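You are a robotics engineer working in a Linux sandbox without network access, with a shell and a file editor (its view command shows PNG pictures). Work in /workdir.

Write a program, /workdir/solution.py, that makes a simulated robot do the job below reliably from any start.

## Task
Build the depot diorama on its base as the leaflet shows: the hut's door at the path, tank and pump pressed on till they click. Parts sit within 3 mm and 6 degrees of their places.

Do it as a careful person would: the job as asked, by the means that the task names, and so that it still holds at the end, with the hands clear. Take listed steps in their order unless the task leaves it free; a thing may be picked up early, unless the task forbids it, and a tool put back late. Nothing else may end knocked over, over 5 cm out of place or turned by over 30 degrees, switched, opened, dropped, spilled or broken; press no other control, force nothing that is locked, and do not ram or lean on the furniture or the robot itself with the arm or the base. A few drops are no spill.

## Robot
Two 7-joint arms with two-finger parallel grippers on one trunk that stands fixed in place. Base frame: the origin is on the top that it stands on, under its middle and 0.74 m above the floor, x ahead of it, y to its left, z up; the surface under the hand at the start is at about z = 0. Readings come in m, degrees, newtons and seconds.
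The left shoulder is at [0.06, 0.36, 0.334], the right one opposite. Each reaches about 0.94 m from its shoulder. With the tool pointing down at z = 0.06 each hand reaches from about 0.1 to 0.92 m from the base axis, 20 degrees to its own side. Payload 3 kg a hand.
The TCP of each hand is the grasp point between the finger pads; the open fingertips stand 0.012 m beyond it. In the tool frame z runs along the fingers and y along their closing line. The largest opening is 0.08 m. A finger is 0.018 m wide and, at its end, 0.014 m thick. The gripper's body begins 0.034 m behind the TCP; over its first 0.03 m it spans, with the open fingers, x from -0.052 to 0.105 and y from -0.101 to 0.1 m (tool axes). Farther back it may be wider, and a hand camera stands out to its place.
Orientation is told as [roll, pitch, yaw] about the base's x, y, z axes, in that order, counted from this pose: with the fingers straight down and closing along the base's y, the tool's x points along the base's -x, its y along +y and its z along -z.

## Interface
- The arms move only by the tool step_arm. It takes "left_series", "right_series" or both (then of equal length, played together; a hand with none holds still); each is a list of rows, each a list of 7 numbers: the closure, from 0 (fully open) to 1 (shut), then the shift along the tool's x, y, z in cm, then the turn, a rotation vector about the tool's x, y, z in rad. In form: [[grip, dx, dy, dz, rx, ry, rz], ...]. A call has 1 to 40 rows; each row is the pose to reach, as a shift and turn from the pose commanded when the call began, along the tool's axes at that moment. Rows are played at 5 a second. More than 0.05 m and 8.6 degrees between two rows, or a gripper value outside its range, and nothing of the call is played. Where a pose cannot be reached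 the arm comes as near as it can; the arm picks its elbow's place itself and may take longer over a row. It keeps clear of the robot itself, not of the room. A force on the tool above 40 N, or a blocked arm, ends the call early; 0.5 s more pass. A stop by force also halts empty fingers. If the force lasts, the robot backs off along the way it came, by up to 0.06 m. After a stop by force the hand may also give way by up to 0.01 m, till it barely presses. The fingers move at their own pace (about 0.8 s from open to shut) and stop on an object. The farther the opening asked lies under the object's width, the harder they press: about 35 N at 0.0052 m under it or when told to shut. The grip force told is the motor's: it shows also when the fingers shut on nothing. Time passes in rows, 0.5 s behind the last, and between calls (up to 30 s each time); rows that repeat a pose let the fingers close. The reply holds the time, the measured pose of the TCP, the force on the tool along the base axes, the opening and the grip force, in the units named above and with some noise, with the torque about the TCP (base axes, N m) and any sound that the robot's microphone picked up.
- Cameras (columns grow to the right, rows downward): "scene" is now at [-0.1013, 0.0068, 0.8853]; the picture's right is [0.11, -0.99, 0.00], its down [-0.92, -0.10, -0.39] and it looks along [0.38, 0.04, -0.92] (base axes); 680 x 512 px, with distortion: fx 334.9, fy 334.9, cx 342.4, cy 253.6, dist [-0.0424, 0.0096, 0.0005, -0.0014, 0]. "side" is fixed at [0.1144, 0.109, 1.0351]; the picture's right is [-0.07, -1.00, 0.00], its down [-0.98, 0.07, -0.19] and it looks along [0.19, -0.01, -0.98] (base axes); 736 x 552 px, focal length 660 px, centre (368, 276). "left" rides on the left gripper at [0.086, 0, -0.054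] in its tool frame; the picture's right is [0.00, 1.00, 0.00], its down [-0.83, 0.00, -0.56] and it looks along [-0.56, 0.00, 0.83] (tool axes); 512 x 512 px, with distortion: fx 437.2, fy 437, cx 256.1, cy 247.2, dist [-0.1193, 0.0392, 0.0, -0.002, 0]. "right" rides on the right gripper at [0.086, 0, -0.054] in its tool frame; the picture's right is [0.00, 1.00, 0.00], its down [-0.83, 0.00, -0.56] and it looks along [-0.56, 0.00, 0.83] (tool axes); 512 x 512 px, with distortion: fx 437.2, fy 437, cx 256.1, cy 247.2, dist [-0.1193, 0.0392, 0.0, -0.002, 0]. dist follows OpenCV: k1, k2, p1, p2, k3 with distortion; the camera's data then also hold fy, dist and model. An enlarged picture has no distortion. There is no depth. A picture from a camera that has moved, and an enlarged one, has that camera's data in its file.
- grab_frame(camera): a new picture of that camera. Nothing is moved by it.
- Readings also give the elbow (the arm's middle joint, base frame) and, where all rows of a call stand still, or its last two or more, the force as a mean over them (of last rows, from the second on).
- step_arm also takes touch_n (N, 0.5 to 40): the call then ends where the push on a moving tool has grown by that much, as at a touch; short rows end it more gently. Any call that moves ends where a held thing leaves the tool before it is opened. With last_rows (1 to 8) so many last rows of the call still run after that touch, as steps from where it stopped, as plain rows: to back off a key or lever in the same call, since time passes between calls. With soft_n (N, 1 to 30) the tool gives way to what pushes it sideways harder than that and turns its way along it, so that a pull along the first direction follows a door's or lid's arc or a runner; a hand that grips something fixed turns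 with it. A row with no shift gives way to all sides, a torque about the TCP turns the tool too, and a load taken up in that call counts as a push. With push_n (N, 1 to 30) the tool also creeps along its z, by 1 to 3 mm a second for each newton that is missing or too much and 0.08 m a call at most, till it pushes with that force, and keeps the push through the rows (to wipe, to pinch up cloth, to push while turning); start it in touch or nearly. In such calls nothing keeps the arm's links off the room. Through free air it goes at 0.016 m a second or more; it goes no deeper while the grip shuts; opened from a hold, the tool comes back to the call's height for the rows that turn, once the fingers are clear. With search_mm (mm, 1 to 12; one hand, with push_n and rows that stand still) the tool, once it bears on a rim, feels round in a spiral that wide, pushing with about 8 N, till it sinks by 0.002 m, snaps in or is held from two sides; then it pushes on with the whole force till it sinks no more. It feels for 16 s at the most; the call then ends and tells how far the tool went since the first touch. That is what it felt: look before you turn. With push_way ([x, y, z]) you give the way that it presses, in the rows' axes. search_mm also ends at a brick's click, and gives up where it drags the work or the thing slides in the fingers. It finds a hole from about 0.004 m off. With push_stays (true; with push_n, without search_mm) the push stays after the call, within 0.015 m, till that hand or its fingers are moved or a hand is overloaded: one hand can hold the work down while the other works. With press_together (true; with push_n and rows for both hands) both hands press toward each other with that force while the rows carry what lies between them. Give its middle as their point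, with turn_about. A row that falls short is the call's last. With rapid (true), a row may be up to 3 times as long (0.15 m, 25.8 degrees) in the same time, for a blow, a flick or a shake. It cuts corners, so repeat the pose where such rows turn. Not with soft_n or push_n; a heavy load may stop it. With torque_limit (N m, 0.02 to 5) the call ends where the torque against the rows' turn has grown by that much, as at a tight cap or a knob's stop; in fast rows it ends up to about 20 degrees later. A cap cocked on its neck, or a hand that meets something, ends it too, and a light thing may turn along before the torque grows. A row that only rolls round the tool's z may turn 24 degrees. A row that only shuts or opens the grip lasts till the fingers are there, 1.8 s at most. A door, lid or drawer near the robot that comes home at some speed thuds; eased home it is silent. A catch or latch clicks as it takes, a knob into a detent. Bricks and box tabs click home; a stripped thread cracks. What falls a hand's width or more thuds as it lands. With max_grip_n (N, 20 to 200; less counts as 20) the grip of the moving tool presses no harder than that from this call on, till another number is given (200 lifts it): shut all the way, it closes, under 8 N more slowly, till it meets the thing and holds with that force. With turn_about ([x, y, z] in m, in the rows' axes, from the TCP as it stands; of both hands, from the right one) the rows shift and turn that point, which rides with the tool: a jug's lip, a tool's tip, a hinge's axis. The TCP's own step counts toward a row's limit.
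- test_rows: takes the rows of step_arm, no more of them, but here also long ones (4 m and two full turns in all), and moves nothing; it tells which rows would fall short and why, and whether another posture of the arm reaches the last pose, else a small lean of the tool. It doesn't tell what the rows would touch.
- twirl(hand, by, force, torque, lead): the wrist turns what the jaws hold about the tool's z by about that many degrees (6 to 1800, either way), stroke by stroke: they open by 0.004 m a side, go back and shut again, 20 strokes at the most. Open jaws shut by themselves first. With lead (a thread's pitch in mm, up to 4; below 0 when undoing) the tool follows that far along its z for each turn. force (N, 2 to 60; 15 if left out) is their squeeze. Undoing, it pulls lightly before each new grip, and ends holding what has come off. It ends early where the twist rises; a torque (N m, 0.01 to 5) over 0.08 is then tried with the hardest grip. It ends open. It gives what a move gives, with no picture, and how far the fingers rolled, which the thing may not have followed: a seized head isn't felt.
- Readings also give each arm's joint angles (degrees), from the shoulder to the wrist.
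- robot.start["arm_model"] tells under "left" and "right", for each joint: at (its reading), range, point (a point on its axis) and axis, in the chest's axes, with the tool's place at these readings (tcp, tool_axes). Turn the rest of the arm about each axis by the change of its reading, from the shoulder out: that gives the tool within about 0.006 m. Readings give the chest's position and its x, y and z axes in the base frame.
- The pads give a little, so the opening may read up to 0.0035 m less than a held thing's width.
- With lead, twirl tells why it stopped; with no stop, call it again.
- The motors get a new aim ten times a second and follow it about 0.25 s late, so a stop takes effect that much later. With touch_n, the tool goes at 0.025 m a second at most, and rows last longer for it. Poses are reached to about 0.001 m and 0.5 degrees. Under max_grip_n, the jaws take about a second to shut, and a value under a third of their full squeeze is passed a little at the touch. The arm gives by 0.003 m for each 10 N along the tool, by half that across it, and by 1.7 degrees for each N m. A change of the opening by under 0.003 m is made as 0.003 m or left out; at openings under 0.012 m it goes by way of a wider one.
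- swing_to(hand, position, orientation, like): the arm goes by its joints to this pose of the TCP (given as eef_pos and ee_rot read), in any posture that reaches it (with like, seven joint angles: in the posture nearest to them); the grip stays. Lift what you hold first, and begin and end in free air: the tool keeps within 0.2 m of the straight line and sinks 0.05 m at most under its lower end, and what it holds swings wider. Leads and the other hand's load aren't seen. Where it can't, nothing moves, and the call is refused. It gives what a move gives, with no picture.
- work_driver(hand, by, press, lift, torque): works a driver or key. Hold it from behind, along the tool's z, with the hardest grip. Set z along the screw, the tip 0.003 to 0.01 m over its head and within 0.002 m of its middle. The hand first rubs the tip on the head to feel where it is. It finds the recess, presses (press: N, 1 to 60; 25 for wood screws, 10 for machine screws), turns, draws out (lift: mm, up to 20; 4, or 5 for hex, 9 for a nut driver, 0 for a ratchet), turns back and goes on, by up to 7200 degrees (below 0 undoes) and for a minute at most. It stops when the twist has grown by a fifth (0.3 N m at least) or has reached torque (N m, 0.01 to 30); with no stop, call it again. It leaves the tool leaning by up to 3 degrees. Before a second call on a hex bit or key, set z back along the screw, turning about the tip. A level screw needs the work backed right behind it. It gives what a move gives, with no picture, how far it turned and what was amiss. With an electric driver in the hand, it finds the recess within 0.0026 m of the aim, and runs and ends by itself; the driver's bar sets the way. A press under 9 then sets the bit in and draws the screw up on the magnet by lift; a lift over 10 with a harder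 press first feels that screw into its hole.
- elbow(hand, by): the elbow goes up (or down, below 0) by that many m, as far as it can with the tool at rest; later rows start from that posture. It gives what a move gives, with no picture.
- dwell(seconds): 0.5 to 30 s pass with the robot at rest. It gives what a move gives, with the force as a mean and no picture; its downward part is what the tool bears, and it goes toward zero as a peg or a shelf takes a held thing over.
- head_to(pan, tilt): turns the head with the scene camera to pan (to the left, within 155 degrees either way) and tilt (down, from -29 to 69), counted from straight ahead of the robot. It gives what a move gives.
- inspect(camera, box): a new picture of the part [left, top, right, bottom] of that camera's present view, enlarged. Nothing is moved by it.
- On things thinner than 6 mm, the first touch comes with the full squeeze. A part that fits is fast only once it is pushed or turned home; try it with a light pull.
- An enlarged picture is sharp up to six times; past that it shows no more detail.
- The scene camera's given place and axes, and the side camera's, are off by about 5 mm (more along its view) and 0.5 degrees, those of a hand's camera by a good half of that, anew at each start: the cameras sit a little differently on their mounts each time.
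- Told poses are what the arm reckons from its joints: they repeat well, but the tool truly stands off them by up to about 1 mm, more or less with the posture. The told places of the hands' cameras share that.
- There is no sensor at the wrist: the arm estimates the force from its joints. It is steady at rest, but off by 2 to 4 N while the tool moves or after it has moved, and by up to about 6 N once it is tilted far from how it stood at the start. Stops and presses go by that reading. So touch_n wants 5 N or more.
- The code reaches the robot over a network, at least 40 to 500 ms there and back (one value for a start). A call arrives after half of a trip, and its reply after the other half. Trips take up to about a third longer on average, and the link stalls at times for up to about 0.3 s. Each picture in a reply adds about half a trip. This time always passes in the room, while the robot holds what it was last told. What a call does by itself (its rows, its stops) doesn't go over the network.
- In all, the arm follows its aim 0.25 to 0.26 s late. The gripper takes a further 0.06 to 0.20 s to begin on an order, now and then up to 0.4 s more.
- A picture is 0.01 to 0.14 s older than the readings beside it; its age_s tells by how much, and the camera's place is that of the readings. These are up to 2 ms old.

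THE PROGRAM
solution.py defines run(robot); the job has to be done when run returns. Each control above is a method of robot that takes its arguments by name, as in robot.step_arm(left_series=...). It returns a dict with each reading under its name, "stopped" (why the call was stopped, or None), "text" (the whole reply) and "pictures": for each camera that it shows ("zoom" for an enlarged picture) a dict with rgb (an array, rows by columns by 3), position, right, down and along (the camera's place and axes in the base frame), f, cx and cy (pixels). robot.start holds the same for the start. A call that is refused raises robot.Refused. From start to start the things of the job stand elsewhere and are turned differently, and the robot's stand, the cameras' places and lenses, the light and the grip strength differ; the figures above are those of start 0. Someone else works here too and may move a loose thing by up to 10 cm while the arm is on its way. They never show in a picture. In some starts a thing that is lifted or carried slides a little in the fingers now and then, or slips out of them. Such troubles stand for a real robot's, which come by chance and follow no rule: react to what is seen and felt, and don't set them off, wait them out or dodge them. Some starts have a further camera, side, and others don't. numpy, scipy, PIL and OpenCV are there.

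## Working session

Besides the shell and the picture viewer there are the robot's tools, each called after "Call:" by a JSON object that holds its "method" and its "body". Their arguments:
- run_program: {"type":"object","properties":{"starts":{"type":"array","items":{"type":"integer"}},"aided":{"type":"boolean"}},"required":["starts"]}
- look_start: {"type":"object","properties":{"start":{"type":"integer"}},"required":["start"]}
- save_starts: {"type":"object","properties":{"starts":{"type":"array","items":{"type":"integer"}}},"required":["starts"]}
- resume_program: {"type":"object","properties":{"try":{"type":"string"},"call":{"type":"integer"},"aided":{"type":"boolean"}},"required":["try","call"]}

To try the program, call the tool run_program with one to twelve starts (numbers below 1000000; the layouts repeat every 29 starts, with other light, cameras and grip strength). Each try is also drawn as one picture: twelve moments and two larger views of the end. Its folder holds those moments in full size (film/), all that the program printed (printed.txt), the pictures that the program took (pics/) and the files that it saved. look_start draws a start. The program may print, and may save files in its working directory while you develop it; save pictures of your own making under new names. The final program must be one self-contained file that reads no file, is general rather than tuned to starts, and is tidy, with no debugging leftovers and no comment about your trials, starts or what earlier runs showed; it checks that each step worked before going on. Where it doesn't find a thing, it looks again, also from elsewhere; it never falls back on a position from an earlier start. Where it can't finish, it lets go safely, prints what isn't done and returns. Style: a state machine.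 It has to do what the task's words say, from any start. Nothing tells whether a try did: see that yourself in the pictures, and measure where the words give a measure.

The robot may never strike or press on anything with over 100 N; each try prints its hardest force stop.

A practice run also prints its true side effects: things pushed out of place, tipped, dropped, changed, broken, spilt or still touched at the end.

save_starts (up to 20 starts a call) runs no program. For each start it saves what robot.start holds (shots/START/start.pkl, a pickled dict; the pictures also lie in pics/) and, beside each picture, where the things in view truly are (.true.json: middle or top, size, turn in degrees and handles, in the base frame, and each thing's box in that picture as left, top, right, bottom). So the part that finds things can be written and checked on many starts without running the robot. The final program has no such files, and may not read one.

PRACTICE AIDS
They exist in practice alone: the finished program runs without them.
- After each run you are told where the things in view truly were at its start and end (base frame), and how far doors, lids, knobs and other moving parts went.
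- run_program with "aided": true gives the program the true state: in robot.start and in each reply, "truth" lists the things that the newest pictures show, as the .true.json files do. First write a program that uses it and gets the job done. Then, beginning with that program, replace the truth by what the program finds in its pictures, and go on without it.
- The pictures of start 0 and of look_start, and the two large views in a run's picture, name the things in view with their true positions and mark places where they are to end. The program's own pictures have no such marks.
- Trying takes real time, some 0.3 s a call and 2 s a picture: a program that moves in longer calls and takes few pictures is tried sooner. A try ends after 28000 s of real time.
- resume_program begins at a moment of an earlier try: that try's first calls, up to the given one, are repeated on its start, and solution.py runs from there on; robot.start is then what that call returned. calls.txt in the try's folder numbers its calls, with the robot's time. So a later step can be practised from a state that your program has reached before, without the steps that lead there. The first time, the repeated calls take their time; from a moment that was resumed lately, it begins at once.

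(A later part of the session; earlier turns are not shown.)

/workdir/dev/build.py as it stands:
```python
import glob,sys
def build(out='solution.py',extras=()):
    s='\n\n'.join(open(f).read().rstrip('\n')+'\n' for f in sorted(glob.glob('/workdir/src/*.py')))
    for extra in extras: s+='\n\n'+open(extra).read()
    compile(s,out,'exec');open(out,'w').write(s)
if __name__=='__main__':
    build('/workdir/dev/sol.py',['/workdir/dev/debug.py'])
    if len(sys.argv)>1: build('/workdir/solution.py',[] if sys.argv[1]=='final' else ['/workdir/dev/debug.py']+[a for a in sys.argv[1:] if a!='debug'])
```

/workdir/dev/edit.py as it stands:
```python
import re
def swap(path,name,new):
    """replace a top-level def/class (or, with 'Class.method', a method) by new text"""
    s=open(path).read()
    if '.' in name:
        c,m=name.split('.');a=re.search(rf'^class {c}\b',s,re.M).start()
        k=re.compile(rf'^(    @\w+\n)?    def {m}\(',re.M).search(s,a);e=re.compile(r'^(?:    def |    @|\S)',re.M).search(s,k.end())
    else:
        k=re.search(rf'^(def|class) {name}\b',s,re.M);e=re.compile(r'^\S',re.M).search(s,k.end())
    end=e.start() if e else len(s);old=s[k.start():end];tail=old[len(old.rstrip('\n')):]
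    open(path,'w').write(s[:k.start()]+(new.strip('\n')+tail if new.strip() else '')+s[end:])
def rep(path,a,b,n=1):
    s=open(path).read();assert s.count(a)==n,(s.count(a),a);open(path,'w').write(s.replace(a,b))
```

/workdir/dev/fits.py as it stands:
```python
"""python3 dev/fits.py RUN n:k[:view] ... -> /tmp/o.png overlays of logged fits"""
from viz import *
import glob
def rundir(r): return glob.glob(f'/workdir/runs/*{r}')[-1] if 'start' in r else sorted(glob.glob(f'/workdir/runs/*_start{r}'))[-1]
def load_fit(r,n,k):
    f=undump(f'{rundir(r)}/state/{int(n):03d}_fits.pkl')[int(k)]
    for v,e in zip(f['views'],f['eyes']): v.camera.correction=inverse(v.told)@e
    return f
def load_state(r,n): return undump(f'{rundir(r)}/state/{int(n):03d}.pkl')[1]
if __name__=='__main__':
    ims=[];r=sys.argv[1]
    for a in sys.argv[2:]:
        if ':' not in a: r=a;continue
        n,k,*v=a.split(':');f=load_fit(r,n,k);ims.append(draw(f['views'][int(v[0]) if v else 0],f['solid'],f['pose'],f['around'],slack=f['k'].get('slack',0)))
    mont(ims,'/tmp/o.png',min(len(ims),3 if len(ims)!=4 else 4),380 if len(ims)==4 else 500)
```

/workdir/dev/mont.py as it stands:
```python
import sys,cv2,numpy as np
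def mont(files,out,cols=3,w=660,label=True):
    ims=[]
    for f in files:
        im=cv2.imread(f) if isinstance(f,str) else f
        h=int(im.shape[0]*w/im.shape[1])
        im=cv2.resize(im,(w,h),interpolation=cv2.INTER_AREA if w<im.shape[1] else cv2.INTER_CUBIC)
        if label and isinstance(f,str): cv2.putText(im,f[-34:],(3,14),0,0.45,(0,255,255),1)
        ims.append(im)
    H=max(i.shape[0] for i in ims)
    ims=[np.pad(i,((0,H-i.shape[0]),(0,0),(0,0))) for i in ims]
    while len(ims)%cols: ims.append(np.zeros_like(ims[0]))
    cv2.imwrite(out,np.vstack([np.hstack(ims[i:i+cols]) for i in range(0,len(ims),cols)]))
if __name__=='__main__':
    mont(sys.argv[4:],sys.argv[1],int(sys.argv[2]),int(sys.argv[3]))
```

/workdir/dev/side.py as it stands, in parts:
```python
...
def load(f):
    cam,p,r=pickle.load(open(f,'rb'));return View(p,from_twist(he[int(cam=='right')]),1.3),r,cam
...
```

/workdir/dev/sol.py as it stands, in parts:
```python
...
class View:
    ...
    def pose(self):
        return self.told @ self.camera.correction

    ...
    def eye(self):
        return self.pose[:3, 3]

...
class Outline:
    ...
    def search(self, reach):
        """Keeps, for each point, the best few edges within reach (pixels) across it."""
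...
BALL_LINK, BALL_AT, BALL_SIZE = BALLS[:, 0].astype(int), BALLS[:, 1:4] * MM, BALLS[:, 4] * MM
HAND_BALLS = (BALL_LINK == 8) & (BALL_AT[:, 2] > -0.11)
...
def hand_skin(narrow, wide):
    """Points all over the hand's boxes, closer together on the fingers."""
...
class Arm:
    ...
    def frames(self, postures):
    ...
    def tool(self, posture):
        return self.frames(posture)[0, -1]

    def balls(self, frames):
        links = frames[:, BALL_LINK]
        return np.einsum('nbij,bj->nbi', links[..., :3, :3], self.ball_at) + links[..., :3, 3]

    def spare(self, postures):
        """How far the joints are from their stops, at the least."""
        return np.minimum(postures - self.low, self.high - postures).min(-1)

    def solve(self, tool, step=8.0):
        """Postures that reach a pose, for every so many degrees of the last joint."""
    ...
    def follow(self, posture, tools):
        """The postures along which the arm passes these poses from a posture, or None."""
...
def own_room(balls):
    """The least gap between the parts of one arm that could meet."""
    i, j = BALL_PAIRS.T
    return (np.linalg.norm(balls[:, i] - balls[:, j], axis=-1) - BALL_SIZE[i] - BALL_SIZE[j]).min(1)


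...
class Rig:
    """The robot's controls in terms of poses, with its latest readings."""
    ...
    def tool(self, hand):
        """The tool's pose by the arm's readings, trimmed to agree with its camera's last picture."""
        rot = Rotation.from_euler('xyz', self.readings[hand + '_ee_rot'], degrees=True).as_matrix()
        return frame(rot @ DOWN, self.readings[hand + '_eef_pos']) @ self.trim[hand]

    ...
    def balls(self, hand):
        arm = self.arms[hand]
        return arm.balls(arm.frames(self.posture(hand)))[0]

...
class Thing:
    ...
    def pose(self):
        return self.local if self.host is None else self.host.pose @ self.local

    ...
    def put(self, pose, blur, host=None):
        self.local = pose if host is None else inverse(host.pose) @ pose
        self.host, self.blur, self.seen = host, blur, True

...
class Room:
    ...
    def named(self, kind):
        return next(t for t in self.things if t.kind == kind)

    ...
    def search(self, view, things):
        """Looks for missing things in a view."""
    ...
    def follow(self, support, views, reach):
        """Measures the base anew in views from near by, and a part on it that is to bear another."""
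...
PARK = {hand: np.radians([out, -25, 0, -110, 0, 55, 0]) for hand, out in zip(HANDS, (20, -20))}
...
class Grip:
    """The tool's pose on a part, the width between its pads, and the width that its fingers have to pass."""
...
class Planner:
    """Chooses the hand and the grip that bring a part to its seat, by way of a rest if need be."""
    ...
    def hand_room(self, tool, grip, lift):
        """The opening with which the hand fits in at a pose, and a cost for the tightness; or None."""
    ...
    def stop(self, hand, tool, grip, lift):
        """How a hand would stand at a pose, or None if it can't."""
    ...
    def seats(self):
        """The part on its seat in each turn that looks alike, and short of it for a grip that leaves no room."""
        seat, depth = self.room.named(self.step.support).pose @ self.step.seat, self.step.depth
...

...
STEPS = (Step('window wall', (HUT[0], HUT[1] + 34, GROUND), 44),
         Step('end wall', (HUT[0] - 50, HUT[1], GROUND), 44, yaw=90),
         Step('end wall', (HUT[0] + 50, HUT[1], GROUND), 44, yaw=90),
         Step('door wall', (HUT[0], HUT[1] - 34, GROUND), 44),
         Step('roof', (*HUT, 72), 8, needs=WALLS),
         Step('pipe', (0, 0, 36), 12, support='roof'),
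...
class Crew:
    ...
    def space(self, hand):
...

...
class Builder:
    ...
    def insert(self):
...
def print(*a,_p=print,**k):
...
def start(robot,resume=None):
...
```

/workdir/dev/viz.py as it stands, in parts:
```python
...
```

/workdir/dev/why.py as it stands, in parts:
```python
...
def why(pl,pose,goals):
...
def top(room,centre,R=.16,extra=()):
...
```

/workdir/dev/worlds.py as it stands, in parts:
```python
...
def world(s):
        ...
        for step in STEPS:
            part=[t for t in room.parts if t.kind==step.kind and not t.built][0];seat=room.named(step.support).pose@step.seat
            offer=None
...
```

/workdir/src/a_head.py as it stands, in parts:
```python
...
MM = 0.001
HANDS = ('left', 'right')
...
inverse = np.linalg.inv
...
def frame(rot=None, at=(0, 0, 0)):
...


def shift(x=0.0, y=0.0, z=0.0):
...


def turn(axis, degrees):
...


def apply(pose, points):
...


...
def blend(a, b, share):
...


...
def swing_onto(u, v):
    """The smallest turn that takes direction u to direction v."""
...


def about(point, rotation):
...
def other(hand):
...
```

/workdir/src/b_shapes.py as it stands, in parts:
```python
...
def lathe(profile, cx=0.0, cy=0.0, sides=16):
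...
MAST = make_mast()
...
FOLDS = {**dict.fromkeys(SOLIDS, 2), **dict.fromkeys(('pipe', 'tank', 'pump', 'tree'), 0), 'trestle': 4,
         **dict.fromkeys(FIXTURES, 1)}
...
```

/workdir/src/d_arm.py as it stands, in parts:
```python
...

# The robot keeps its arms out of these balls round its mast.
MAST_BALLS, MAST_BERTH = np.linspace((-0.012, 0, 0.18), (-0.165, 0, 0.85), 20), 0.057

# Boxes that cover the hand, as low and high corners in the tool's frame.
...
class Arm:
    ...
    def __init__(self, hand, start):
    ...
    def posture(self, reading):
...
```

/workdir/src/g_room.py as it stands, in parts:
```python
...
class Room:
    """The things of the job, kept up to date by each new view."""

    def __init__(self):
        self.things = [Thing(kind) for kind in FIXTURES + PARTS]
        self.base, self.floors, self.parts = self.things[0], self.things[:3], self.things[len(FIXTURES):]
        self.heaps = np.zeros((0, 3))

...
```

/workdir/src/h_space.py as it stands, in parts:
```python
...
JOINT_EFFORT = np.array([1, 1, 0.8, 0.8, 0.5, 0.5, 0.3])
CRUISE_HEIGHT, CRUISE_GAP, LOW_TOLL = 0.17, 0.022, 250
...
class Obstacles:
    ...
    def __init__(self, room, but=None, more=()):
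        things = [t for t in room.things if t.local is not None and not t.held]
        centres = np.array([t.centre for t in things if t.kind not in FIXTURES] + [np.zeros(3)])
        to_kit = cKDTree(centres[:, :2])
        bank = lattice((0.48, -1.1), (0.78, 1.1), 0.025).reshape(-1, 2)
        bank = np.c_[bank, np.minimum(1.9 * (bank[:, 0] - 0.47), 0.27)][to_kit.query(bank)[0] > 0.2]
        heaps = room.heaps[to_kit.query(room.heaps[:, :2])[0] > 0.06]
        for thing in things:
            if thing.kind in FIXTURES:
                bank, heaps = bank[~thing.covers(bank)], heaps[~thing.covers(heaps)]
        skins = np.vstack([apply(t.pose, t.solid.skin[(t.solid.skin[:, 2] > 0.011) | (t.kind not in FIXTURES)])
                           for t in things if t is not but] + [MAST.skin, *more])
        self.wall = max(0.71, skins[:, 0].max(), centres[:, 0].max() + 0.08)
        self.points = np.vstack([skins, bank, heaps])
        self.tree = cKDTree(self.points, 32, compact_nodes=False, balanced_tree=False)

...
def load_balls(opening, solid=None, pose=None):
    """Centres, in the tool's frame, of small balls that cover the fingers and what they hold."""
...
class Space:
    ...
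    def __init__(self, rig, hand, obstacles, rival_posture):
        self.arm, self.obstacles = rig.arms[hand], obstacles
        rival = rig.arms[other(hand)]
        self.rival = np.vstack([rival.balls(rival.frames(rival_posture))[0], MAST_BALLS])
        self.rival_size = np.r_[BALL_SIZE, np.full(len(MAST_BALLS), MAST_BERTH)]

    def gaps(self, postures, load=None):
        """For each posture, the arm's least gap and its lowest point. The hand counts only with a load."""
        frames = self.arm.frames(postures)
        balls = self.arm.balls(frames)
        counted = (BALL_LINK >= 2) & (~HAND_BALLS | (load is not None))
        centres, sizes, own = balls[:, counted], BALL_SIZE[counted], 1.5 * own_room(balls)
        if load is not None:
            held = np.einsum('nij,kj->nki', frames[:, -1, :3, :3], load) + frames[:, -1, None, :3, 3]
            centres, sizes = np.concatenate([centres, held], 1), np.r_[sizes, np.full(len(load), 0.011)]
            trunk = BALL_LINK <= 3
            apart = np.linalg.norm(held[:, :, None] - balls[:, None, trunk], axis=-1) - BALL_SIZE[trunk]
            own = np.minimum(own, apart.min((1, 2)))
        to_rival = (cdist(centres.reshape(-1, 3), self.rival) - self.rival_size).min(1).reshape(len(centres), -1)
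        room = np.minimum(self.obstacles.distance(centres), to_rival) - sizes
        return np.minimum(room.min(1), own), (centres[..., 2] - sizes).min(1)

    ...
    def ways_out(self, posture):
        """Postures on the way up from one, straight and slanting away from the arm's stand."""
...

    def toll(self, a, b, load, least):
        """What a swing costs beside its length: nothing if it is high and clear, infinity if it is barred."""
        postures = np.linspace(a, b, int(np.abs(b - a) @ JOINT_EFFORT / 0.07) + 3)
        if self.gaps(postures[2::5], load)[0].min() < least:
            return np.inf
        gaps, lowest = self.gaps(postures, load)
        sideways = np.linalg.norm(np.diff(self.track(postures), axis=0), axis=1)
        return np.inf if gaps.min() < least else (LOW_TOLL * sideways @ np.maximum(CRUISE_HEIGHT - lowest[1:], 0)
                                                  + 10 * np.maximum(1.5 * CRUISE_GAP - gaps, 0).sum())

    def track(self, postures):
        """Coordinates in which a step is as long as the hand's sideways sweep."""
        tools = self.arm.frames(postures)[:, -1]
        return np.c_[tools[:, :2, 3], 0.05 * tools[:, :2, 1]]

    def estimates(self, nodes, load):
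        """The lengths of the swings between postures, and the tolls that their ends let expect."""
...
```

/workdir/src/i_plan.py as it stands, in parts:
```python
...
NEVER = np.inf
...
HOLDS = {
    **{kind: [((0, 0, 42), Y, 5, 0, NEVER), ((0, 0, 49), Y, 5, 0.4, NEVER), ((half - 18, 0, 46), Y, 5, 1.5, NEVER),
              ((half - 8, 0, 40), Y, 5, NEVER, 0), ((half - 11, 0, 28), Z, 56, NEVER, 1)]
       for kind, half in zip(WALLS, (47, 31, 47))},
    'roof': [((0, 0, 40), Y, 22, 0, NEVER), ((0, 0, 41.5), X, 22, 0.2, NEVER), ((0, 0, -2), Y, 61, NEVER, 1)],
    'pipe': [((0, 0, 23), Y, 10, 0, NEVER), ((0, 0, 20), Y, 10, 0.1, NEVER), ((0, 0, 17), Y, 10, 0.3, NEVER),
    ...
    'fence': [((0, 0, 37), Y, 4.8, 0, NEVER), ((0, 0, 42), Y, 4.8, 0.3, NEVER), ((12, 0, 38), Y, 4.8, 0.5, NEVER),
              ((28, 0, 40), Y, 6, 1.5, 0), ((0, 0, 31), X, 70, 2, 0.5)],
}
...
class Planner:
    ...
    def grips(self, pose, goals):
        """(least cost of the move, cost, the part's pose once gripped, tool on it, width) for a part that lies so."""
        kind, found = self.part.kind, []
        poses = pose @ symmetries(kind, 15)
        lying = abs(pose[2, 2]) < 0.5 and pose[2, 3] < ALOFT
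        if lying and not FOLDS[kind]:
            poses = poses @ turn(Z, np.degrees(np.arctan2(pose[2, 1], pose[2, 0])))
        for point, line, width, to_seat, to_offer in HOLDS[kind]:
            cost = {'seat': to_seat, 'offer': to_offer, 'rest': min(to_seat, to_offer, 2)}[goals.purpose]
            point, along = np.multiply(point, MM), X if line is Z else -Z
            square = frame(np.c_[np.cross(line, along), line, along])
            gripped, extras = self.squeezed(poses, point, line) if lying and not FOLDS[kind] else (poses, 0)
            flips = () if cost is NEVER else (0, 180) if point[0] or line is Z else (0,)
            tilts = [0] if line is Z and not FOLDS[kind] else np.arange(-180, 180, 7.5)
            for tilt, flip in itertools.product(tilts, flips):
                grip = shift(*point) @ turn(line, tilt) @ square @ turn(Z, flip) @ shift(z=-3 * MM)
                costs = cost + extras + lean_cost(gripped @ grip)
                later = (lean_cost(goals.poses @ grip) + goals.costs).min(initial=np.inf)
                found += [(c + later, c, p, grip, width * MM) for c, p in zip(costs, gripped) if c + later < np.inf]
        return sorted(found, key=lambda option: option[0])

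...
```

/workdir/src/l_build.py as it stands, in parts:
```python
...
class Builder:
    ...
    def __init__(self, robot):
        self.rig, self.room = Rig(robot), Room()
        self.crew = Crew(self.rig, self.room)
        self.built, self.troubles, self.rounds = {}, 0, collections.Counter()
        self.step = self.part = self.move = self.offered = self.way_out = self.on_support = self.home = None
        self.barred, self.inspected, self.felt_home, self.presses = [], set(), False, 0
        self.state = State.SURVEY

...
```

```bash
cd /workdir && grep step_arm runs/014_start3/log.txt | sed -e 's/"left joints[^]]*]//' | cut -c1-330 | tail -9; cat > dev/t_probe.py <<'E'
from viz import *
import re,types
st=pickle.load(open('/workdir/shots/3/start.pkl','rb'));rig=Rig(types.SimpleNamespace(start=st))
P=pickle.load(open('runs/014_start3/probes.pkl','rb'))
S=rig.arms['left'].shoulder
if __name__=='__main__':
  rows={}
  for p in P:
    m=p['msg'];t=p['tag'];s='  - '
    if m:
        k=int(re.search(r'\d+',m).group());r=np.linalg.norm((p['poses'][k-1][:3,3]-(S if t[0]=='stand' else 0))[:2])
        s=f"{r*1000:3.0f}"+(' ' if 'body' in m.split(';')[0] else '*')
    rows.setdefault((p['h'],t[0],t[1],t[3]),[]).append(s)
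  for k,v in rows.items(): print(k,' '.join(v))
  print([p['text'][-500:] for p in P if p['msg']][-1])
E
python3 dev/t_probe.py
```

```text
  9 step_arm {'touch_n': 8} l [170.3  28.9  30.2] F[-1.6  1.   0.9] o0.0 rows9 T[-0.11 -0.21  0.15]  
  10 step_arm {'touch_n': 6} l [169.8  29.2  12.5] F[-0.2  0.6  4.6] o0.0 rows10 T[ 0.09 -0.02  0.13] stopped in row 8 (left hand): touch 
  11 step_arm {'push_n': 30} l [169.8  29.2  12.4] F[-1.6  7.6 32. ] o0.0 rows5 T[0.31 0.01 0.13]  
  12 step_arm  l [169.8  29.2  12.4] F[-1.7  7.7 32.1] o0.0 rows2 T[0.31 0.02 0.14]  
  13 step_arm  l [169.6  29.5  12.5] F[-0.7  0.1  1.6] o20.0 rows2 T[0.01 0.08 0.03] stopped in row 1 (left hand): the force on the tool passed its limit at 44 N (the readings are from after the stop) {'stops so far': '1, the hardest at 44 N'}
  14 step_arm  l [169.6  30.   16.6] F[-0.9  0.8  0.1] o20.0 rows1 T[-0.1  -0.16 -0.1 ]  {'stops so far': '1, the hardest at 44 N'}
  15 step_arm  l [169.6  29.9  20.2] F[-1.4  0.5 -0.4] o20.0 rows1 T[-0.12 -0.2  -0.03]  {'stops so far': '1, the hardest at 44 N'}
  16 step_arm  l [169.6  29.8  24.6] F[-1.5 -0.6  0.6] o20.0 rows1 T[ 0.03 -0.24  0.01]  {'stops so far': '1, the hardest at 44 N'}
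  17 step_arm  l [169.6  29.5  29. ] F[-1.8 -0.9  0.6] o20.0 rows1 T[ 0.01 -0.26  0.  ]  {'stops so far': '1, the hardest at 44 N'}
('left', 'stand', -90, 0.015) 280  280  280  280  280  280  280  280 
('left', 'stand', -90, 0.06) 165  280  170  280  280  280  170  150*
('left', 'stand', -90, 0.13) 155* 280  155* 280  280  280  155* 155*
('left', 'stand', -60, 0.015) 170  140  175  135  280  140  175  135 
('left', 'stand', -60, 0.06) 165  150* 175  150* 280  150* 175  150*
('left', 'stand', -60, 0.13) 155* 155* 155* 155* 280  155* 155* 155*
('left', 'stand', -20, 0.015) 170  135  170  140  160* 135  175  140 
('left', 'stand', -20, 0.06) 165  150* 170  150* 180* 150* 170  150*
('left', 'stand', -20, 0.13) 165  165  165  165  175  165  165  165 
('left', 'mast', 0, 0.015) 140  103  149   85   80  131 
('left', 'mast', 0, 0.13) 103   80  163   38   52   98 
('left', 'mast', 45, 0.015) 138  142  149  146  142  142 
('left', 'mast', 45, 0.13) 160* 160* 160* 160* 160* 160*
('right', 'stand', -90, 0.015) 280  280  280  280  275  280  280  165 
('right', 'stand', -90, 0.06) 280  280  245  280  140  280  190  160 
('right', 'stand', -90, 0.13) 280  280  280  280  280  280  280  280 
('right', 'stand', -60, 0.015) 195  155  190  150  145  155  190  275 
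('right', 'stand', -60, 0.06) 195  155  190  150  145  155  190  280 
('right', 'stand', -60, 0.13) 150* 150* 155* 150* 150* 150* 155* 280 
('right', 'stand', -20, 0.015) 195  150  190  155  145  150  280  190*
('right', 'stand', -20, 0.06) 195  150  190  155  145  155  280  215*
('right', 'stand', -20, 0.13) 175* 160* 155* 150* 140* 135* 280  225*
right hand would fall short: row 12, 13, 14, 15, 16, 17, 18, 19, 20, 21, 22, 23, 24, 25, 26, 27, 28, 29, 30, 31, 32, 33, 34, 35, 36, 37, 38, 39, 40 (row 12: the arm would meet the other arm; short by 0.007 m and 0.0 degrees; no clear posture reaches the last pose from here)
```

```bash
cd /workdir
cat > dev/tmp.py <<'E'
from t_probe import *
for p in P:
    m=p['msg'];t=p['tag']
    if not m or not (t[0]=='mast' and t[1]==0 or (t[3]==.13 and t[1]==-20 and t[2] in(0,90,180))): continue
    k=int(re.search(r'\d+',m).group());arm=rig.arms[p['h']]
    q=arm.follow(p['q'],[blend(p['T'],p['poses'][0],s) for s in np.linspace(.05,1,20)]+p['poses'][:k])
    if q is None: print(p['h'],t,'nofollow',m.split(': ')[1][:40]);continue
    A=arm.balls(arm.frames(q[-1]));M=cdist(A[0],MAST.skin).min(1)-BALL_SIZE;M[HAND_BALLS]=1;V=np.hypot(*A[0][:,:2].T)-BALL_SIZE;V[HAND_BALLS]=1
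    hs=apply(p['poses'][k-1],hand_skin(.03,.03));o=rig.arms[other(p['h'])];R=o.balls(o.frames(PARK[other(p['h'])]))[0]
    print(p['h'],t,f"mast {M.min()*1000:.0f} L{BALL_LINK[M.argmin()]} vert {V.min()*1000:.0f} box {cKDTree(MAST.skin).query(hs)[0].min()*1000:.0f} vbox {np.hypot(*hs[:,:2].T).min()*1000:.0f} own {own_room(A)[0]*1000:.0f} rival {(cdist(A[0],R)-BALL_SIZE-BALL_SIZE[:,None]).min()*1000:.0f} spare {arm.spare(q[-1]):.2f}",m.split(': ')[1][:40])
E
python3 dev/tmp.py
```

```text
left ('stand', -20, 0, 0.13) mast 217 L0 vert 267 box 223 vbox 273 own -36 rival 450 spare 0.00 the arm would meet the robot's body; sho
left ('stand', -20, 90, 0.13) nofollow the arm would meet the robot's body; sho
left ('stand', -20, 180, 0.13) mast 217 L0 vert 267 box 225 vbox 276 own -13 rival 449 spare 0.00 the arm would meet the robot's body; sho
left ('mast', 0, 0, 0.015) mast 42 L8 vert 53 box 1 vbox 29 own 48 rival 189 spare 0.28 the arm would meet the robot's body; sho
left ('mast', 0, 0, 0.13) mast 11 L5 vert 14 box 3 vbox 3 own 55 rival 151 spare 0.19 the arm would meet the robot's body; sho
left ('mast', 0, 45, 0.015) mast -5 L5 vert 8 box 1 vbox 39 own 42 rival 192 spare 0.02 the arm would meet the robot's body; sho
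left ('mast', 0, 45, 0.13) mast -5 L5 vert 12 box 17 vbox 16 own 42 rival 177 spare 0.03 the arm would meet the robot's body; sho
left ('mast', 0, 90, 0.015) nofollow the arm would meet the robot's body; sho
left ('mast', 0, 90, 0.13) mast -11 L5 vert -22 box 52 vbox 59 own 42 rival 152 spare 0.00 the arm would meet the robot's body; sho
left ('mast', 0, 135, 0.015) mast 10 L5 vert 24 box 0 vbox 21 own 76 rival 192 spare 0.25 the arm would meet the robot's body; sho
left ('mast', 0, 135, 0.13) mast 2 L8 vert -10 box 1 vbox 4 own 70 rival 180 spare 0.18 the arm would meet the robot's body; sho
left ('mast', 0, 180, 0.015) mast 10 L8 vert 29 box 1 vbox 27 own 50 rival 178 spare 0.25 the arm would meet the robot's body; sho
left ('mast', 0, 180, 0.13) mast 19 L8 vert 4 box 1 vbox 4 own 48 rival 151 spare 0.18 the arm would meet the robot's body; sho
left ('mast', 0, 270, 0.015) mast 30 L5 vert 39 box 1 vbox 27 own 62 rival 195 spare 0.27 the arm would meet the robot's body; sho
left ('mast', 0, 270, 0.13) mast 18 L5 vert 22 box 2 vbox 2 own 59 rival 184 spare 0.19 the arm would meet the robot's body; sho
right ('stand', -20, 0, 0.13) mast 142 L3 vert 90 box 222 vbox 270 own 48 rival -23 spare 0.50 the arm would meet the other arm; short 
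right ('stand', -20, 90, 0.13) mast 156 L3 vert 102 box 218 vbox 261 own 64 rival -29 spare 1.06 the arm would meet the other arm; short 
right ('stand', -20, 180, 0.13) mast 171 L3 vert 116 box 219 vbox 260 own 44 rival -31 spare 1.02 the arm would meet the other arm; short 
```

```bash
cd /workdir && cat > dev/tmp0.py <<'E'
from edit import *
rep('src/d_arm.py','''# The robot keeps its arms out of these balls round its mast.
MAST_BALLS, MAST_BERTH = np.linspace((-0.012, 0, 0.18), (-0.165, 0, 0.85), 20), 0.057
''','''# The robot keeps its hands out of such a drum round each arm's stand.
STAND = lathe([(0.101, z) for z in np.linspace(0.002, 0.142, 15)], sides=72)
''')
rep('src/h_space.py','''        self.rival = np.vstack([rival.balls(rival.frames(rival_posture))[0], MAST_BALLS])
        self.rival_size = np.r_[BALL_SIZE, np.full(len(MAST_BALLS), MAST_BERTH)]
''','''        self.rival = rival.balls(rival.frames(rival_posture))[0]
''')
rep('src/h_space.py','self.rival) - self.rival_size).min(1)','self.rival) - BALL_SIZE).min(1)')
rep('src/h_space.py','[MAST.skin, *more]','[MAST.skin, room.stands, *more]')
rep('src/g_room.py','''    def __init__(self):
        self.things = [''','''    def __init__(self, arms):
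        self.stands = np.vstack([STAND + arm.shoulder * [1, 1, 0] for arm in arms.values()])
        self.things = [''')
rep('src/l_build.py','''        self.rig, self.room = Rig(robot), Room()
''','''        self.rig = Rig(robot)
        self.room = Room(self.rig.arms)
''')
rep('dev/worlds.py','Room()','Room(rig.arms)');rep('dev/t_survey.py','Room()','Room(rig.arms)')
E
python3 dev/tmp0.py; python3 dev/build.py; cat > dev/tmp.py <<'E'
from fits import *
for n,h in((75,'left'),(210,'left'),(214,'right')):
    b=load_state('013_start3',n);b.room.stands=np.vstack([STAND + arm.shoulder * [1, 1, 0] for arm in b.rig.arms.values()]);b.rig.trim=dict.fromkeys(HANDS,np.eye(4))
    sp=b.crew.space(h);q=b.rig.posture(h);L=load_balls(.034);g=PARK[h] if b.move.hand!=h else b.move.take.empty
    print(np.degrees(q),np.degrees(g),sp.gaps([q,g],L)[0]*1000,own_room(sp.arm.balls(sp.arm.frames([q,g])))*1000)
    w=sp.ways_out(q);print(len(w),sp.gaps(w,L)[0]*1000 if w else 0, sp.gaps(np.linspace(q,g,12),L)[0]*1000)
E
python3 dev/tmp.py
```

```text
[-155.    21.    72.7 -158.6  159.9  206.9   67.1] [  20.  -25.    0. -110.    0.   55.    0.] [ 9.6  98.47] [42.2  65.64]
1 [32.6] [ 9.6  42.13 27.73 65.67 65.94 67.53 55.73 74.38 79.45 85.44 92.21 98.47]
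[  19.8  -25.1    0.1 -110.1    0.1   55.2    0.1] [-156.88   22.01   75.27 -159.23  157.44  207.15   70.32] [ 35.43 -93.79] [65.67 42.41]
12 [35.43 35.43 35.43 35.43 35.43 35.44 35.43 35.43 35.43 35.43 35.43 35.44] [ 35.43  30.06  33.83  45.51  61.25  51.15  59.86  24.7  -24.48 -74.29 -80.68 -93.79]
[ -19.6  -24.9   -0.4 -109.9   -0.1   54.8    0.1] [-139.    -94.04  -97.45  -55.21  -48.97   63.14   53.21] [ 98.42 -31.11] [65.61 67.  ]
12 [98.43 75.32 36.83 98.45 91.48 51.84 98.41 78.24 46.12 98.45 98.49 98.49] [ 98.42  96.51  94.98  93.88  93.2   92.96 -19.84 -45.19  32.56 -57.71 -93.28 -31.11]
```

```bash
cd /workdir && cat > dev/tmp0.py <<'E'
from edit import *
swap('src/h_space.py','Space.route','''
    def wriggle(self, posture, load, dice):
        """Postures that lead from a tight one, by small steps, to more room."""
        found = [posture]
        for _ in range(8):
            steps = dice.normal(0, 0.07, (60, 7)) / JOINT_EFFORT
            tries = np.clip(found[-1] + steps, self.arm.low + 0.05, self.arm.high - 0.05)
            gaps, lowest = self.gaps(tries, load)
            halfway = self.gaps((tries + found[-1]) / 2, load)[0]
            found.append(tries[np.argmax(np.minimum(gaps, 0.05) + np.minimum(halfway, 0.03) + 0.2 * np.minimum(lowest, CRUISE_HEIGHT))])
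        return found[1:]

    def route(self, start, goal, load):
        """Postures through which the arm can swing from start to goal, or None."""
        nodes, dice = np.array([start, goal]), np.random.default_rng(0)
        tightest, vias = self.gaps(nodes, load)[0].min(), self.ways_out(start) + self.ways_out(goal)
        for end in (start, goal):
            place = self.arm.tool(end)[:3, 3] - self.arm.shoulder
            vias += [np.r_[np.arctan2(place[1], place[0]), np.radians(bend), end[6]]
                     for bend in ((-10, 0, -125, 0, 115), (-30, 0, -135, 0, 105))]
            vias += [end + np.radians([0, -lift, 0, stretch, 0, 0, 0]) for lift, stretch in ((12, 0), (25, 0), (8, 12), (15, 25))]
        tolls = {}
        for spread in (0.2, 0.3, 0.5, 0.7, 0.4):
            vias = np.clip(vias, self.arm.low + 0.05, self.arm.high - 0.05)
            nodes = np.vstack([nodes, vias[self.gaps(vias, load)[0] > min(CRUISE_GAP, tightest)]])
            least = np.minimum(self.gaps(nodes, load)[0] - 3 * MM, CRUISE_GAP)
            lengths, expected = self.estimates(nodes, load)
            for _ in range(150):
                costs = lengths + 1.2 * expected + 0.3 + 0.002 * len(tolls) * lengths ** 2
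                for (i, j), toll in tolls.items():
                    costs[i, j] = costs[j, i] = lengths[i, j] + toll
                before, path = dijkstra(costs, indices=1, return_predecessors=True)[1], [0]
                if before[0] < 0:
                    break
                while path[-1] != 1:
                    path.append(before[path[-1]])
                fresh = [(i, j) for i, j in map(sorted, zip(path, path[1:])) if (i, j) not in tolls]
                if not fresh:
                    return nodes[path]
                for i, j in fresh:
                    tolls[i, j] = self.toll(nodes[i], nodes[j], load, least[[i, j]])
            vias = np.vstack([self.wriggle(start, load, dice), self.wriggle(goal, load, dice),
                              dice.choice(nodes, (30, 2)).mean(1) + dice.normal(0, spread, (30, 7))])
        return None
''')
swap('src/h_space.py','Space.toll','''
    def toll(self, a, b, load, least):
        """What a swing costs beside its length: nothing if it is high and clear, infinity if it is barred.

        Near its two ends, it may be as tight as least allows.
        """
        postures = np.linspace(a, b, int(np.abs(b - a) @ JOINT_EFFORT / 0.07) + 3)
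        rising = np.arange(len(postures)) * MM
        least = np.minimum(np.minimum(least[0] + rising, least[1] + rising[::-1]), CRUISE_GAP)
        if np.any(self.gaps(postures[2::5], load)[0] < least[2::5]):
            return np.inf
        gaps, lowest = self.gaps(postures, load)
        sideways = np.linalg.norm(np.diff(self.track(postures), axis=0), axis=1)
        return np.inf if np.any(gaps < least) else (LOW_TOLL * sideways @ np.maximum(CRUISE_HEIGHT - lowest[1:], 0)
                                                    + 10 * np.maximum(1.5 * CRUISE_GAP - gaps, 0).sum())
''')
E
python3 dev/tmp0.py; python3 dev/build.py debug; (python3 dev/worlds.py 0 1 3 7 10 11 12 > /tmp/w1.txt 2>&1 & python3 dev/worlds.py 13 14 18 24 25 26 > /tmp/w2.txt 2>&1; wait); cat /tmp/w1.txt /tmp/w2.txt
```

```text
0: pipe> 5.2 -24/-45 w10; pipe 1.8 45/0 w17; pump> 8.0 37/53 w21; pump 2.5 50/-30 w19; llrrrrlrllrlrrr legs 95 21s (route 1)
1: end w 5.4 30/30 w5; pipe 4.3 -18/67 w17; pump> 4.5 9/-38 w18; pump 3.5 67/23 w19; llllllrrrlrrrr legs 103 17s (route 2)
3: roof NONE pipe 3.6 -25/60 w17; llrrrllllrll legs 74 6s (route 1)
7: roof NONE pipe 3.6 40/-45 w17; pump> 4.8 10/-38 w18; pump 3.0 67/23 w19; rrrrrrllrrlrr legs 92 12s (route 1)
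10: roof NONE pipe> 2.6 3/-38 w10; pipe 1.8 45/-0 w17; pump> 3.6 9/-38 w18; pump 2.5 60/15 w19; lrrrrllrlrrlrr legs 91 17s (route 1)
11: door  3.6 15/15 w5; roof NONE pipe 3.7 -18/67 w17; pump> 6.0 18/-38 w21 13s; pump 3.2 58/15 w19; pole 4.6 53/53 w7; fence NONE fence 4.1 45/45 w6; lllllrrlrrll legs 88 31s (route 1)
12: trest 4.4 8/8 w46; tank 4.2 45/45 w46; pump> 4.5 -22/-38 w21; pump 2.0 -56/30 w19; tree 4.3 0/0 w22; fence 5.2 -15/-15 w5; fence NONE llllllllrllll legs 106 21s (route 2)
13: door  4.3 15/15 w5; roof 4.6 53/53 w22; pipe NONE fence 4.4 23/23 w6; fence 3.9 45/45 w6; lllllrrrrrrl legs 86 14s (route 2)
14: roof NONE pipe> 7.1 20/30 w10; pipe 4.2 95/38 w17; pump> 5.1 18/-54 w19; pump 2.7 -60/-15 w19; fence 3.5 23/23 w5; llrrlrrllrlrll legs 94 23s (route 1)
18: roof 3.7 52/53 w22; pipe 4.0 40/-45 w17; pump> 5.6 29/-23 w21; pump 2.4 67/23 w17; llllllrllrrrrr legs 90 12s (route 1)
24: roof 3.5 53/53 w22; pump* 4.2 15/1 w51 13s; pump> 4.3 1/-15 w18; pump 3.3 -82/-8 w19; llrrlrrlllrlrrr legs 89 28s (route 1)
25: pipe> 8.6 35/45 w10; pipe 3.1 82/8 w17; trest> 6.0 -6/-82 w40; trest 1.7 -53/23 w46; pump> 6.4 18/-38 w19 8s; pump 3.5 67/23 w19; fence NONE fence 5.5 38/38 w6; lllllrlrlrlrrlr legs 104 31s (route 2)
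26: pipe> 3.6 10/-30 w10; pipe 2.5 67/23 w17; pump> 5.8 2/-45 w18; pump 4.7 -45/0 w19; fence NONE fence 4.0 45/45 w6; lllllrlrrrlrll legs 89 23s (route 1)
```

```bash
cd /workdir && cat dev/why.py; cat > dev/tmp.py <<'E'
from worlds import *
for s in range(29):
    rig,room=world(s);S=rig.arms['left'].shoulder;B=room.base.pose
    p=apply(inverse(B),S)*1000;r=apply(inverse(room.named('roof').pose),S)*1000
    if p[1]>-300 and p[0]>-200 or np.hypot(*r[:2])<200: print(s,'stand in base frame',p[:2].round(),'roof frame',r[:2].round(),np.hypot(*r[:2]).round())
E
python3 dev/tmp.py
```

```text
from worlds import *
import collections
def why(pl,pose,goals):
    C=collections.Counter();G=pl.grips(pose,goals)
    for least,cost,gp,grip,width in G[:1500]:
        tool=pl.off_floor(gp@grip,width);tag=f'w{width*1000:.0f}z{apply(grip,.003*Z)[2]*1000:.0f}'
        if tool is None: C[tag,'floor']+=1;continue
        g=Grip(pl.part.solid,inverse(gp)@tool)
        if not g.possible: C[tag,'self']+=1;continue
        if abs(g.width-width)>1.3*MM: C[tag,'width']+=1;continue
        if not pl.hand_room(tool,g,LIFT): C[tag,'room']+=1;continue
        for h in pl.spaces:
            C[tag,h[0]+('arm' if not pl.stop(h,tool,g,LIFT) else 'leave' if not pl.best_leave(h,g,goals)[1] else 'OK')]+=1
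    out={}
    for (t,r),n in C.items(): out.setdefault(t,[]).append(f'{r} {n}')
    print(goals.purpose,len(G),np.isfinite(goals.costs).sum(),'; '.join(t+': '+','.join(v) for t,v in out.items()))
def top(room,centre,R=.16,extra=()):
    im=np.full((400,400,3),255,np.uint8);P=Obstacles(room).points;P=P[np.argsort(P[:,2])]
    for t in room.floors: cv2.polylines(im,[((centre[1::-1]-apply(t.pose,t.solid.high*[[1,1,0],[1,-1,0],[-1,-1,0],[-1,1,0]])[:,1::-1])/R*200+200).astype(np.int32)],True,(0,0,0))
    col=cv2.applyColorMap(np.clip(P[:,2]/.15*255,0,255).astype(np.uint8),cv2.COLORMAP_JET).reshape(-1,3)
    for p,c in zip(((centre[1::-1]-P[:,1::-1])/R*200+200).astype(int),col): cv2.circle(im,tuple(map(int,p)),1,tuple(map(int,c)),-1)
    for y in(.36,-.36): cv2.circle(im,tuple(map(int,(centre[1::-1]-(y,.06))/R*200+200)),int(.076/R*200),(0,0,0))
    return im
if __name__=='__main__':
    ims=[]
    for a in sys.argv[1:]:
        s,k=a.split(':');rig,room=world(int(s))
        for step in STEPS:
            part=[t for t in room.parts if t.kind==step.kind and not t.built][0]
            if step.kind==k or k==str(STEPS.index(step)): break
            part.put(room.base.pose@step.seat,MM);part.built=True
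        pl=Planner(rig,room,part,step,[]);print(a,show(part.pose))
        for g in (pl.seats(),pl.offers('left' if part.centre[1]>.1 else 'right'),pl.rests()): why(pl,part.pose,g)
        ims.append(top(room,part.centre))
    cv2.imwrite('/tmp/o.png',np.hstack(ims))
1 stand in base frame [-274.  -58.] roof frame [-170.  -85.] 190.0
3 stand in base frame [-294. -294.] roof frame [ 89. 143.] 168.0
5 stand in base frame [294.  68.] roof frame [-253.   56.] 259.0
6 stand in base frame [ 106. -295.] roof frame [ 76. 305.] 314.0
7 stand in base frame [ 249. -295.] roof frame [  22. -127.] 129.0
8 stand in base frame [-284. -330.] roof frame [ 82. 123.] 148.0
9 stand in base frame [-275. -348.] roof frame [172.  42.] 178.0
10 stand in base frame [ 231. -238.] roof frame [-21. 144.] 146.0
11 stand in base frame [ -55. -212.] roof frame [-15. 169.] 169.0
12 stand in base frame [229. 158.] roof frame [-471. -203.] 513.0
13 stand in base frame [ -68. -237.] roof frame [ 122. -119.] 170.0
15 stand in base frame [-260. -275.] roof frame [  29. -166.] 168.0
17 stand in base frame [ -73. -373.] roof frame [-149. -132.] 199.0
18 stand in base frame [ -74. -314.] roof frame [-142.   -6.] 142.0
19 stand in base frame [ 335. -278.] roof frame [196. -22.] 197.0
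21 stand in base frame [274. 314.] roof frame [ -35. -391.] 392.0
24 stand in base frame [-210. -250.] roof frame [121. 114.] 167.0
25 stand in base frame [  48. -272.] roof frame [-158.  150.] 218.0
26 stand in base frame [ -34. -257.] roof frame [141. 121.] 186.0
27 stand in base frame [ 147. -319.] roof frame [  70. -150.] 166.0
```

```bash
cd /workdir && cat > dev/tmp0.py <<'E'
from edit import *
rep('src/i_plan.py',"((0, 0, 41.5), X, 22, 0.2, NEVER), ((0, 0, -2), Y, 61, NEVER, 1)],","((0, 0, 45), X, 22, 0.2, NEVER), ((0, 0, 49.5), X, 22, 1, NEVER),\n             ((0, 0, -2), Y, 61, NEVER, 1)],")
rep('src/i_plan.py',"((0, 0, 31), X, 70, 2, 0.5)","((0, 0, 38), X, 74, 2, 0.5)")
rep('src/i_plan.py',"self.squeezed(poses, point, line) if lying and not FOLDS[kind] else (poses, 0)","self.squeezed(poses, point, line) if pliant else (poses, 0)")
rep('src/i_plan.py',"""        for point, line, width, to_seat, to_offer in HOLDS[kind]:""","""        pliant = (lying and not FOLDS[kind]) or (kind == 'roof' and not self.part.held)
        for point, line, width, to_seat, to_offer in HOLDS[kind]:""")
swap('src/i_plan.py','Planner.squeezed','''
    def squeezed(self, poses, point, line):
        """The poses into which closing fingers can turn a part that lies loose, and their costs."""
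        axis, pivot = poses[0, :3, 2], apply(poses[0], point)
        if line is Z:
            return about(pivot, swing_onto(axis, axis * [1, 1, 0])) @ poses, 5 * abs(axis[2])
        skews = np.array([0, -12, 12, -24, 24, -36, 36])
        costs = (skews / 16) ** 2 + np.abs(skews) * self.part.solid.radius
        return np.vstack([about(pivot, turn(Z, skew)) @ poses for skew in skews]), np.repeat(costs, len(poses))
''')
rep('dev/why.py',"room.base.pose@step.seat","room.named(step.support).pose@step.seat")
E
python3 dev/tmp0.py; python3 dev/build.py debug; (python3 dev/worlds.py 3 7 8 10 11 12 > /tmp/w1.txt 2>&1 & python3 dev/worlds.py 13 14 15 25 26 > /tmp/w2.txt 2>&1; wait); cat /tmp/w1.txt /tmp/w2.txt
```

```text
3: pipe 3.6 -25/60 w17; llrrrrllllrll legs 80 7s (route 1)
7: roof 5.1 53/53 w22; pipe 3.6 40/-45 w17; pump> 4.8 10/-38 w18; pump 3.0 67/23 w19; rrrrlrrllrrlrr legs 97 12s (route 1)
8: pipe 3.8 33/-53 w17; lrrrrrrlllrll legs 87 7s (route 1)
10: pipe> 2.6 3/-38 w10; pipe 1.8 45/-0 w17; pump> 3.6 9/-38 w18; pump 2.5 60/15 w19; lrrrrrllrlrrlrr legs 97 16s (route 1)
11: door  3.6 15/15 w5; roof 3.9 51/53 w22; pipe 3.7 -18/67 w17; pump> 6.0 18/-38 w21 12s; pump 3.2 58/15 w19; pole 4.6 53/53 w7; fence NONE fence 4.1 45/45 w6; llllllrrlrrll legs 96 30s (route 1)
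12: trest 4.4 8/8 w46; tank 4.2 45/45 w46; pump> 4.5 -22/-38 w21; pump 2.0 -56/30 w19; tree 4.3 0/0 w22; fence 3.8 38/38 w74; fence NONE llllllllrllll legs 105 21s (route 2)
13: door  4.3 15/15 w5; roof 4.6 53/53 w22; pipe NONE fence 4.4 23/23 w6; fence 3.9 45/45 w6; lllllrrrrrrl legs 86 16s (route 2)
14: pipe> 7.3 20/30 w10; pipe 4.2 95/38 w17; pump> 5.1 18/-54 w19; pump 2.7 -60/-15 w19; fence 3.5 23/23 w5; llrrrlrrllrlrll legs 100 22s (route 2)
15: roof 4.0 -8/-8 w22; pipe 3.8 -25/60 w17; pump> 4.6 1/-45 w18; pump 2.2 -45/0 w19; llrrlrllrllrlr legs 100 11s (route 2)
25: pipe> 9.1 35/45 w10; pipe 3.1 82/8 w17; trest> 6.0 -6/-82 w40; trest 1.7 -53/23 w46; pump> 6.4 18/-38 w19 9s; pump 3.5 67/23 w19; fence 9.6 0/0 w74; fence 5.5 38/38 w6; lllllrlrlrlrrllr legs 120 33s (route 4)
26: pipe> 3.6 10/-30 w10; pipe 2.5 67/23 w17; pump> 5.8 2/-45 w18; pump 4.7 -45/0 w19; fence NONE fence 4.0 45/45 w6; lllllrlrrrlrll legs 89 23s (route 1)
```

```bash
cd /workdir && python3 - <<'E'
import sys;sys.path.insert(0,'dev')
from edit import *
rep('dev/why.py',"ims.append(top(room,part.centre))","ims.append(top(room,(part.centre+pl.seats().poses[0,:3,3])/2,.3) if k.isdigit() else top(room,part.centre))")
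E
rm -f /tmp/o.png; python3 dev/why.py 11:11 12:12 26:11 13:pipe
```

```text
11:11 [265.  77.   8.] rpy[  0.   0. -85.]
seat 238 6 w5z37: room 13,lleave 15,rleave 15,self 6; w5z42: room 12,lleave 16,rleave 17,larm 2,rarm 1,self 4; w5z38: lleave 33,rleave 33,room 23,self 12; w6z40: lleave 34,rleave 34,room 24,self 10; w74z38: room 30,lleave 2,rarm 4,larm 2
offer 102 12 w6z40: lOK 34,rOK 34,room 24,self 10; w74z38: room 30,lOK 2,rarm 4,larm 2
rest 6 64 w74z38: room 4,larm 1,rarm 2,lleave 1
12:12 [224. 332.   8.] rpy[  0.   0. -86.]
seat 238 6 w5z37: room 28,self 6; w5z42: room 30,self 4; w5z38: room 56,self 12; w6z40: room 58,self 10; w74z38: larm 2,rarm 3,room 25,lleave 7,rleave 6
offer 102 12 w6z40: room 58,self 10; w74z38: larm 2,rarm 3,room 25,lOK 7,rOK 6
rest 4 64 w74z38: room 4
26:11 [267. 152.   8.] rpy[  0.   0. -88.]
seat 238 6 w5z37: larm 1,rleave 21,lleave 21,rarm 1,room 6,self 6; w5z42: lleave 24,rleave 23,rarm 1,room 6,self 4; w5z38: lleave 45,rleave 44,rarm 1,room 11,self 12; w6z40: lleave 44,rleave 44,room 14,self 10; w74z38: larm 2,rleave 17,lleave 16,room 16,rarm 1
offer 102 12 w6z40: lOK 44,rOK 44,room 14,self 10; w74z38: larm 2,rOK 17,lOK 16,room 16,rarm 1
rest 6 64 w74z38: room 5,lleave 1,rarm 1
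13:pipe [100.94 238.93   5.28] rpy[   0.   85. -137.]
seat 532 36 w10z23: width 14,room 42,floor 84; w10z20: room 56,floor 84; w10z17: room 56,floor 56; w16z35: room 56,floor 84
offer 602 24 w10z11: room 133,floor 168; w10z4: room 133,floor 168
rest 1891 128 w10z23: room 84,width 45,floor 140; w10z11: room 129,floor 120; w10z20: room 125,floor 140; w10z17: room 121,floor 120; w16z35: room 111,floor 140; w10z4: room 97,floor 120; w41z20: room 8
```

View /tmp/o.png

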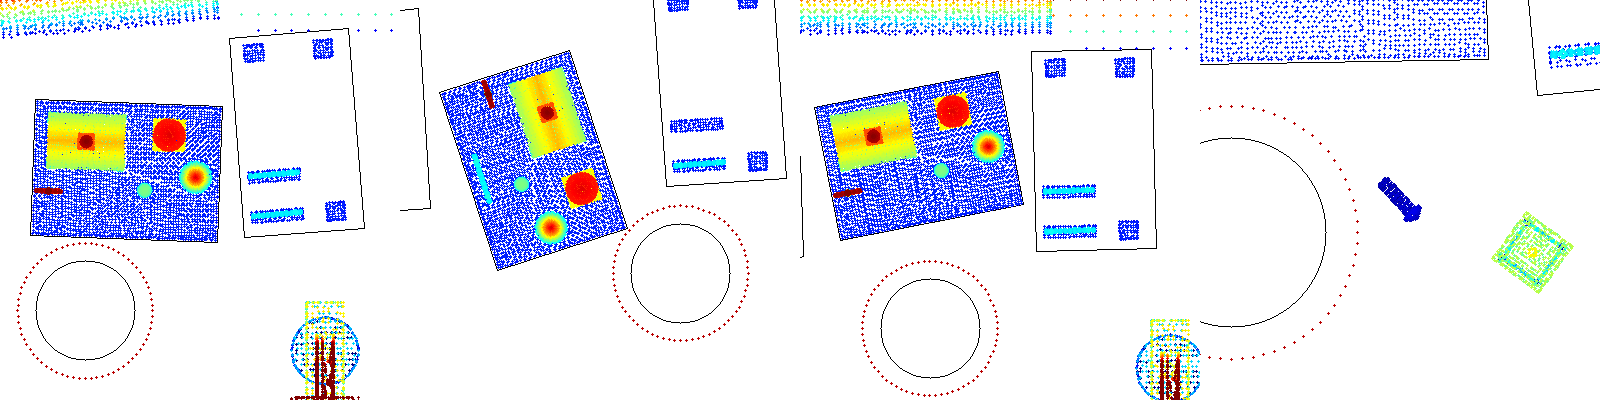

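```bash
cd /workdir && cat > dev/why2.py <<'E'
"""python3 dev/why2.py S:stepindex : which grips work at the seat"""
from worlds import *
def upto(s,k):
    rig,room=world(int(s))
    for step in STEPS:
        part=[t for t in room.parts if t.kind==step.kind and not t.built][0]
        if int(k)==STEPS.index(step): return Planner(rig,room,part,step,[])
        part.put(room.named(step.support).pose@step.seat,MM);part.built=True
if __name__=='__main__':
  for a in sys.argv[1:]:
    pl=upto(*a.split(':'));g=pl.seats();print(a)
    for point,line,width,c,_ in HOLDS[pl.part.kind]:
        if c is NEVER: continue
        along=X if line is Z else -Z;sq=frame(np.c_[np.cross(line,along),line,along]);out=''
        for tilt,flip,k in itertools.product(np.arange(-75,76,7.5),(0,180) if point[0] else (0,),(-1,-2)):
            grip=Grip(pl.part.solid,shift(*np.multiply(point,MM))@turn(line,tilt)@sq@turn(Z,flip)@shift(z=-3*MM));T=g.poses[k]@grip.pose
            if not grip.possible or not pl.hand_room(T,grip,g.lift): continue
            out+=f' {tilt:.0f}/{flip//180}{-k}:'
            for h,sp in pl.spaces.items():
                q=sp.arm.solve(T);out+=h[0]+('-' if not len(q) else 'OK' if pl.stop(h,T,grip,g.lift) else f'{sp.gaps(q)[0].max()*1000:.0f}')
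        print(' ',point,width,out)
E
python3 dev/why2.py 11:11 26:11 12:12
```

```text
11:11
  (0, 0, 37) 4.8 
  (0, 0, 42) 4.8 
  (12, 0, 38) 4.8 
  (28, 0, 40) 6 
  (0, 0, 38) 74 
26:11
  (0, 0, 37) 4.8 
  (0, 0, 42) 4.8 
  (12, 0, 38) 4.8 
  (28, 0, 40) 6 
  (0, 0, 38) 74  0/02:l47r-1 8/02:l32r3
12:12
  (0, 0, 37) 4.8 
  (0, 0, 42) 4.8  38/01:lOKr-
  (12, 0, 38) 4.8  22/01:lOKr- 22/11:lOKr- 30/01:lOKr- 60/02:lOKr- 68/02:lOKr- 75/02:lOKr-
  (28, 0, 40) 6  8/01:lOKr- 8/11:lOKr- 15/01:lOKr- 15/11:lOKr- 22/01:lOKr- 22/11:lOKr- 30/02:lOKr- 30/12:lOKr- 38/02:lOKr- 38/12:lOKr- 45/02:lOKr- 45/12:lOKr- 52/02:lOKr- 60/02:lOKr- 68/02:lOKr- 75/02:lOKr-
  (0, 0, 38) 74 
```

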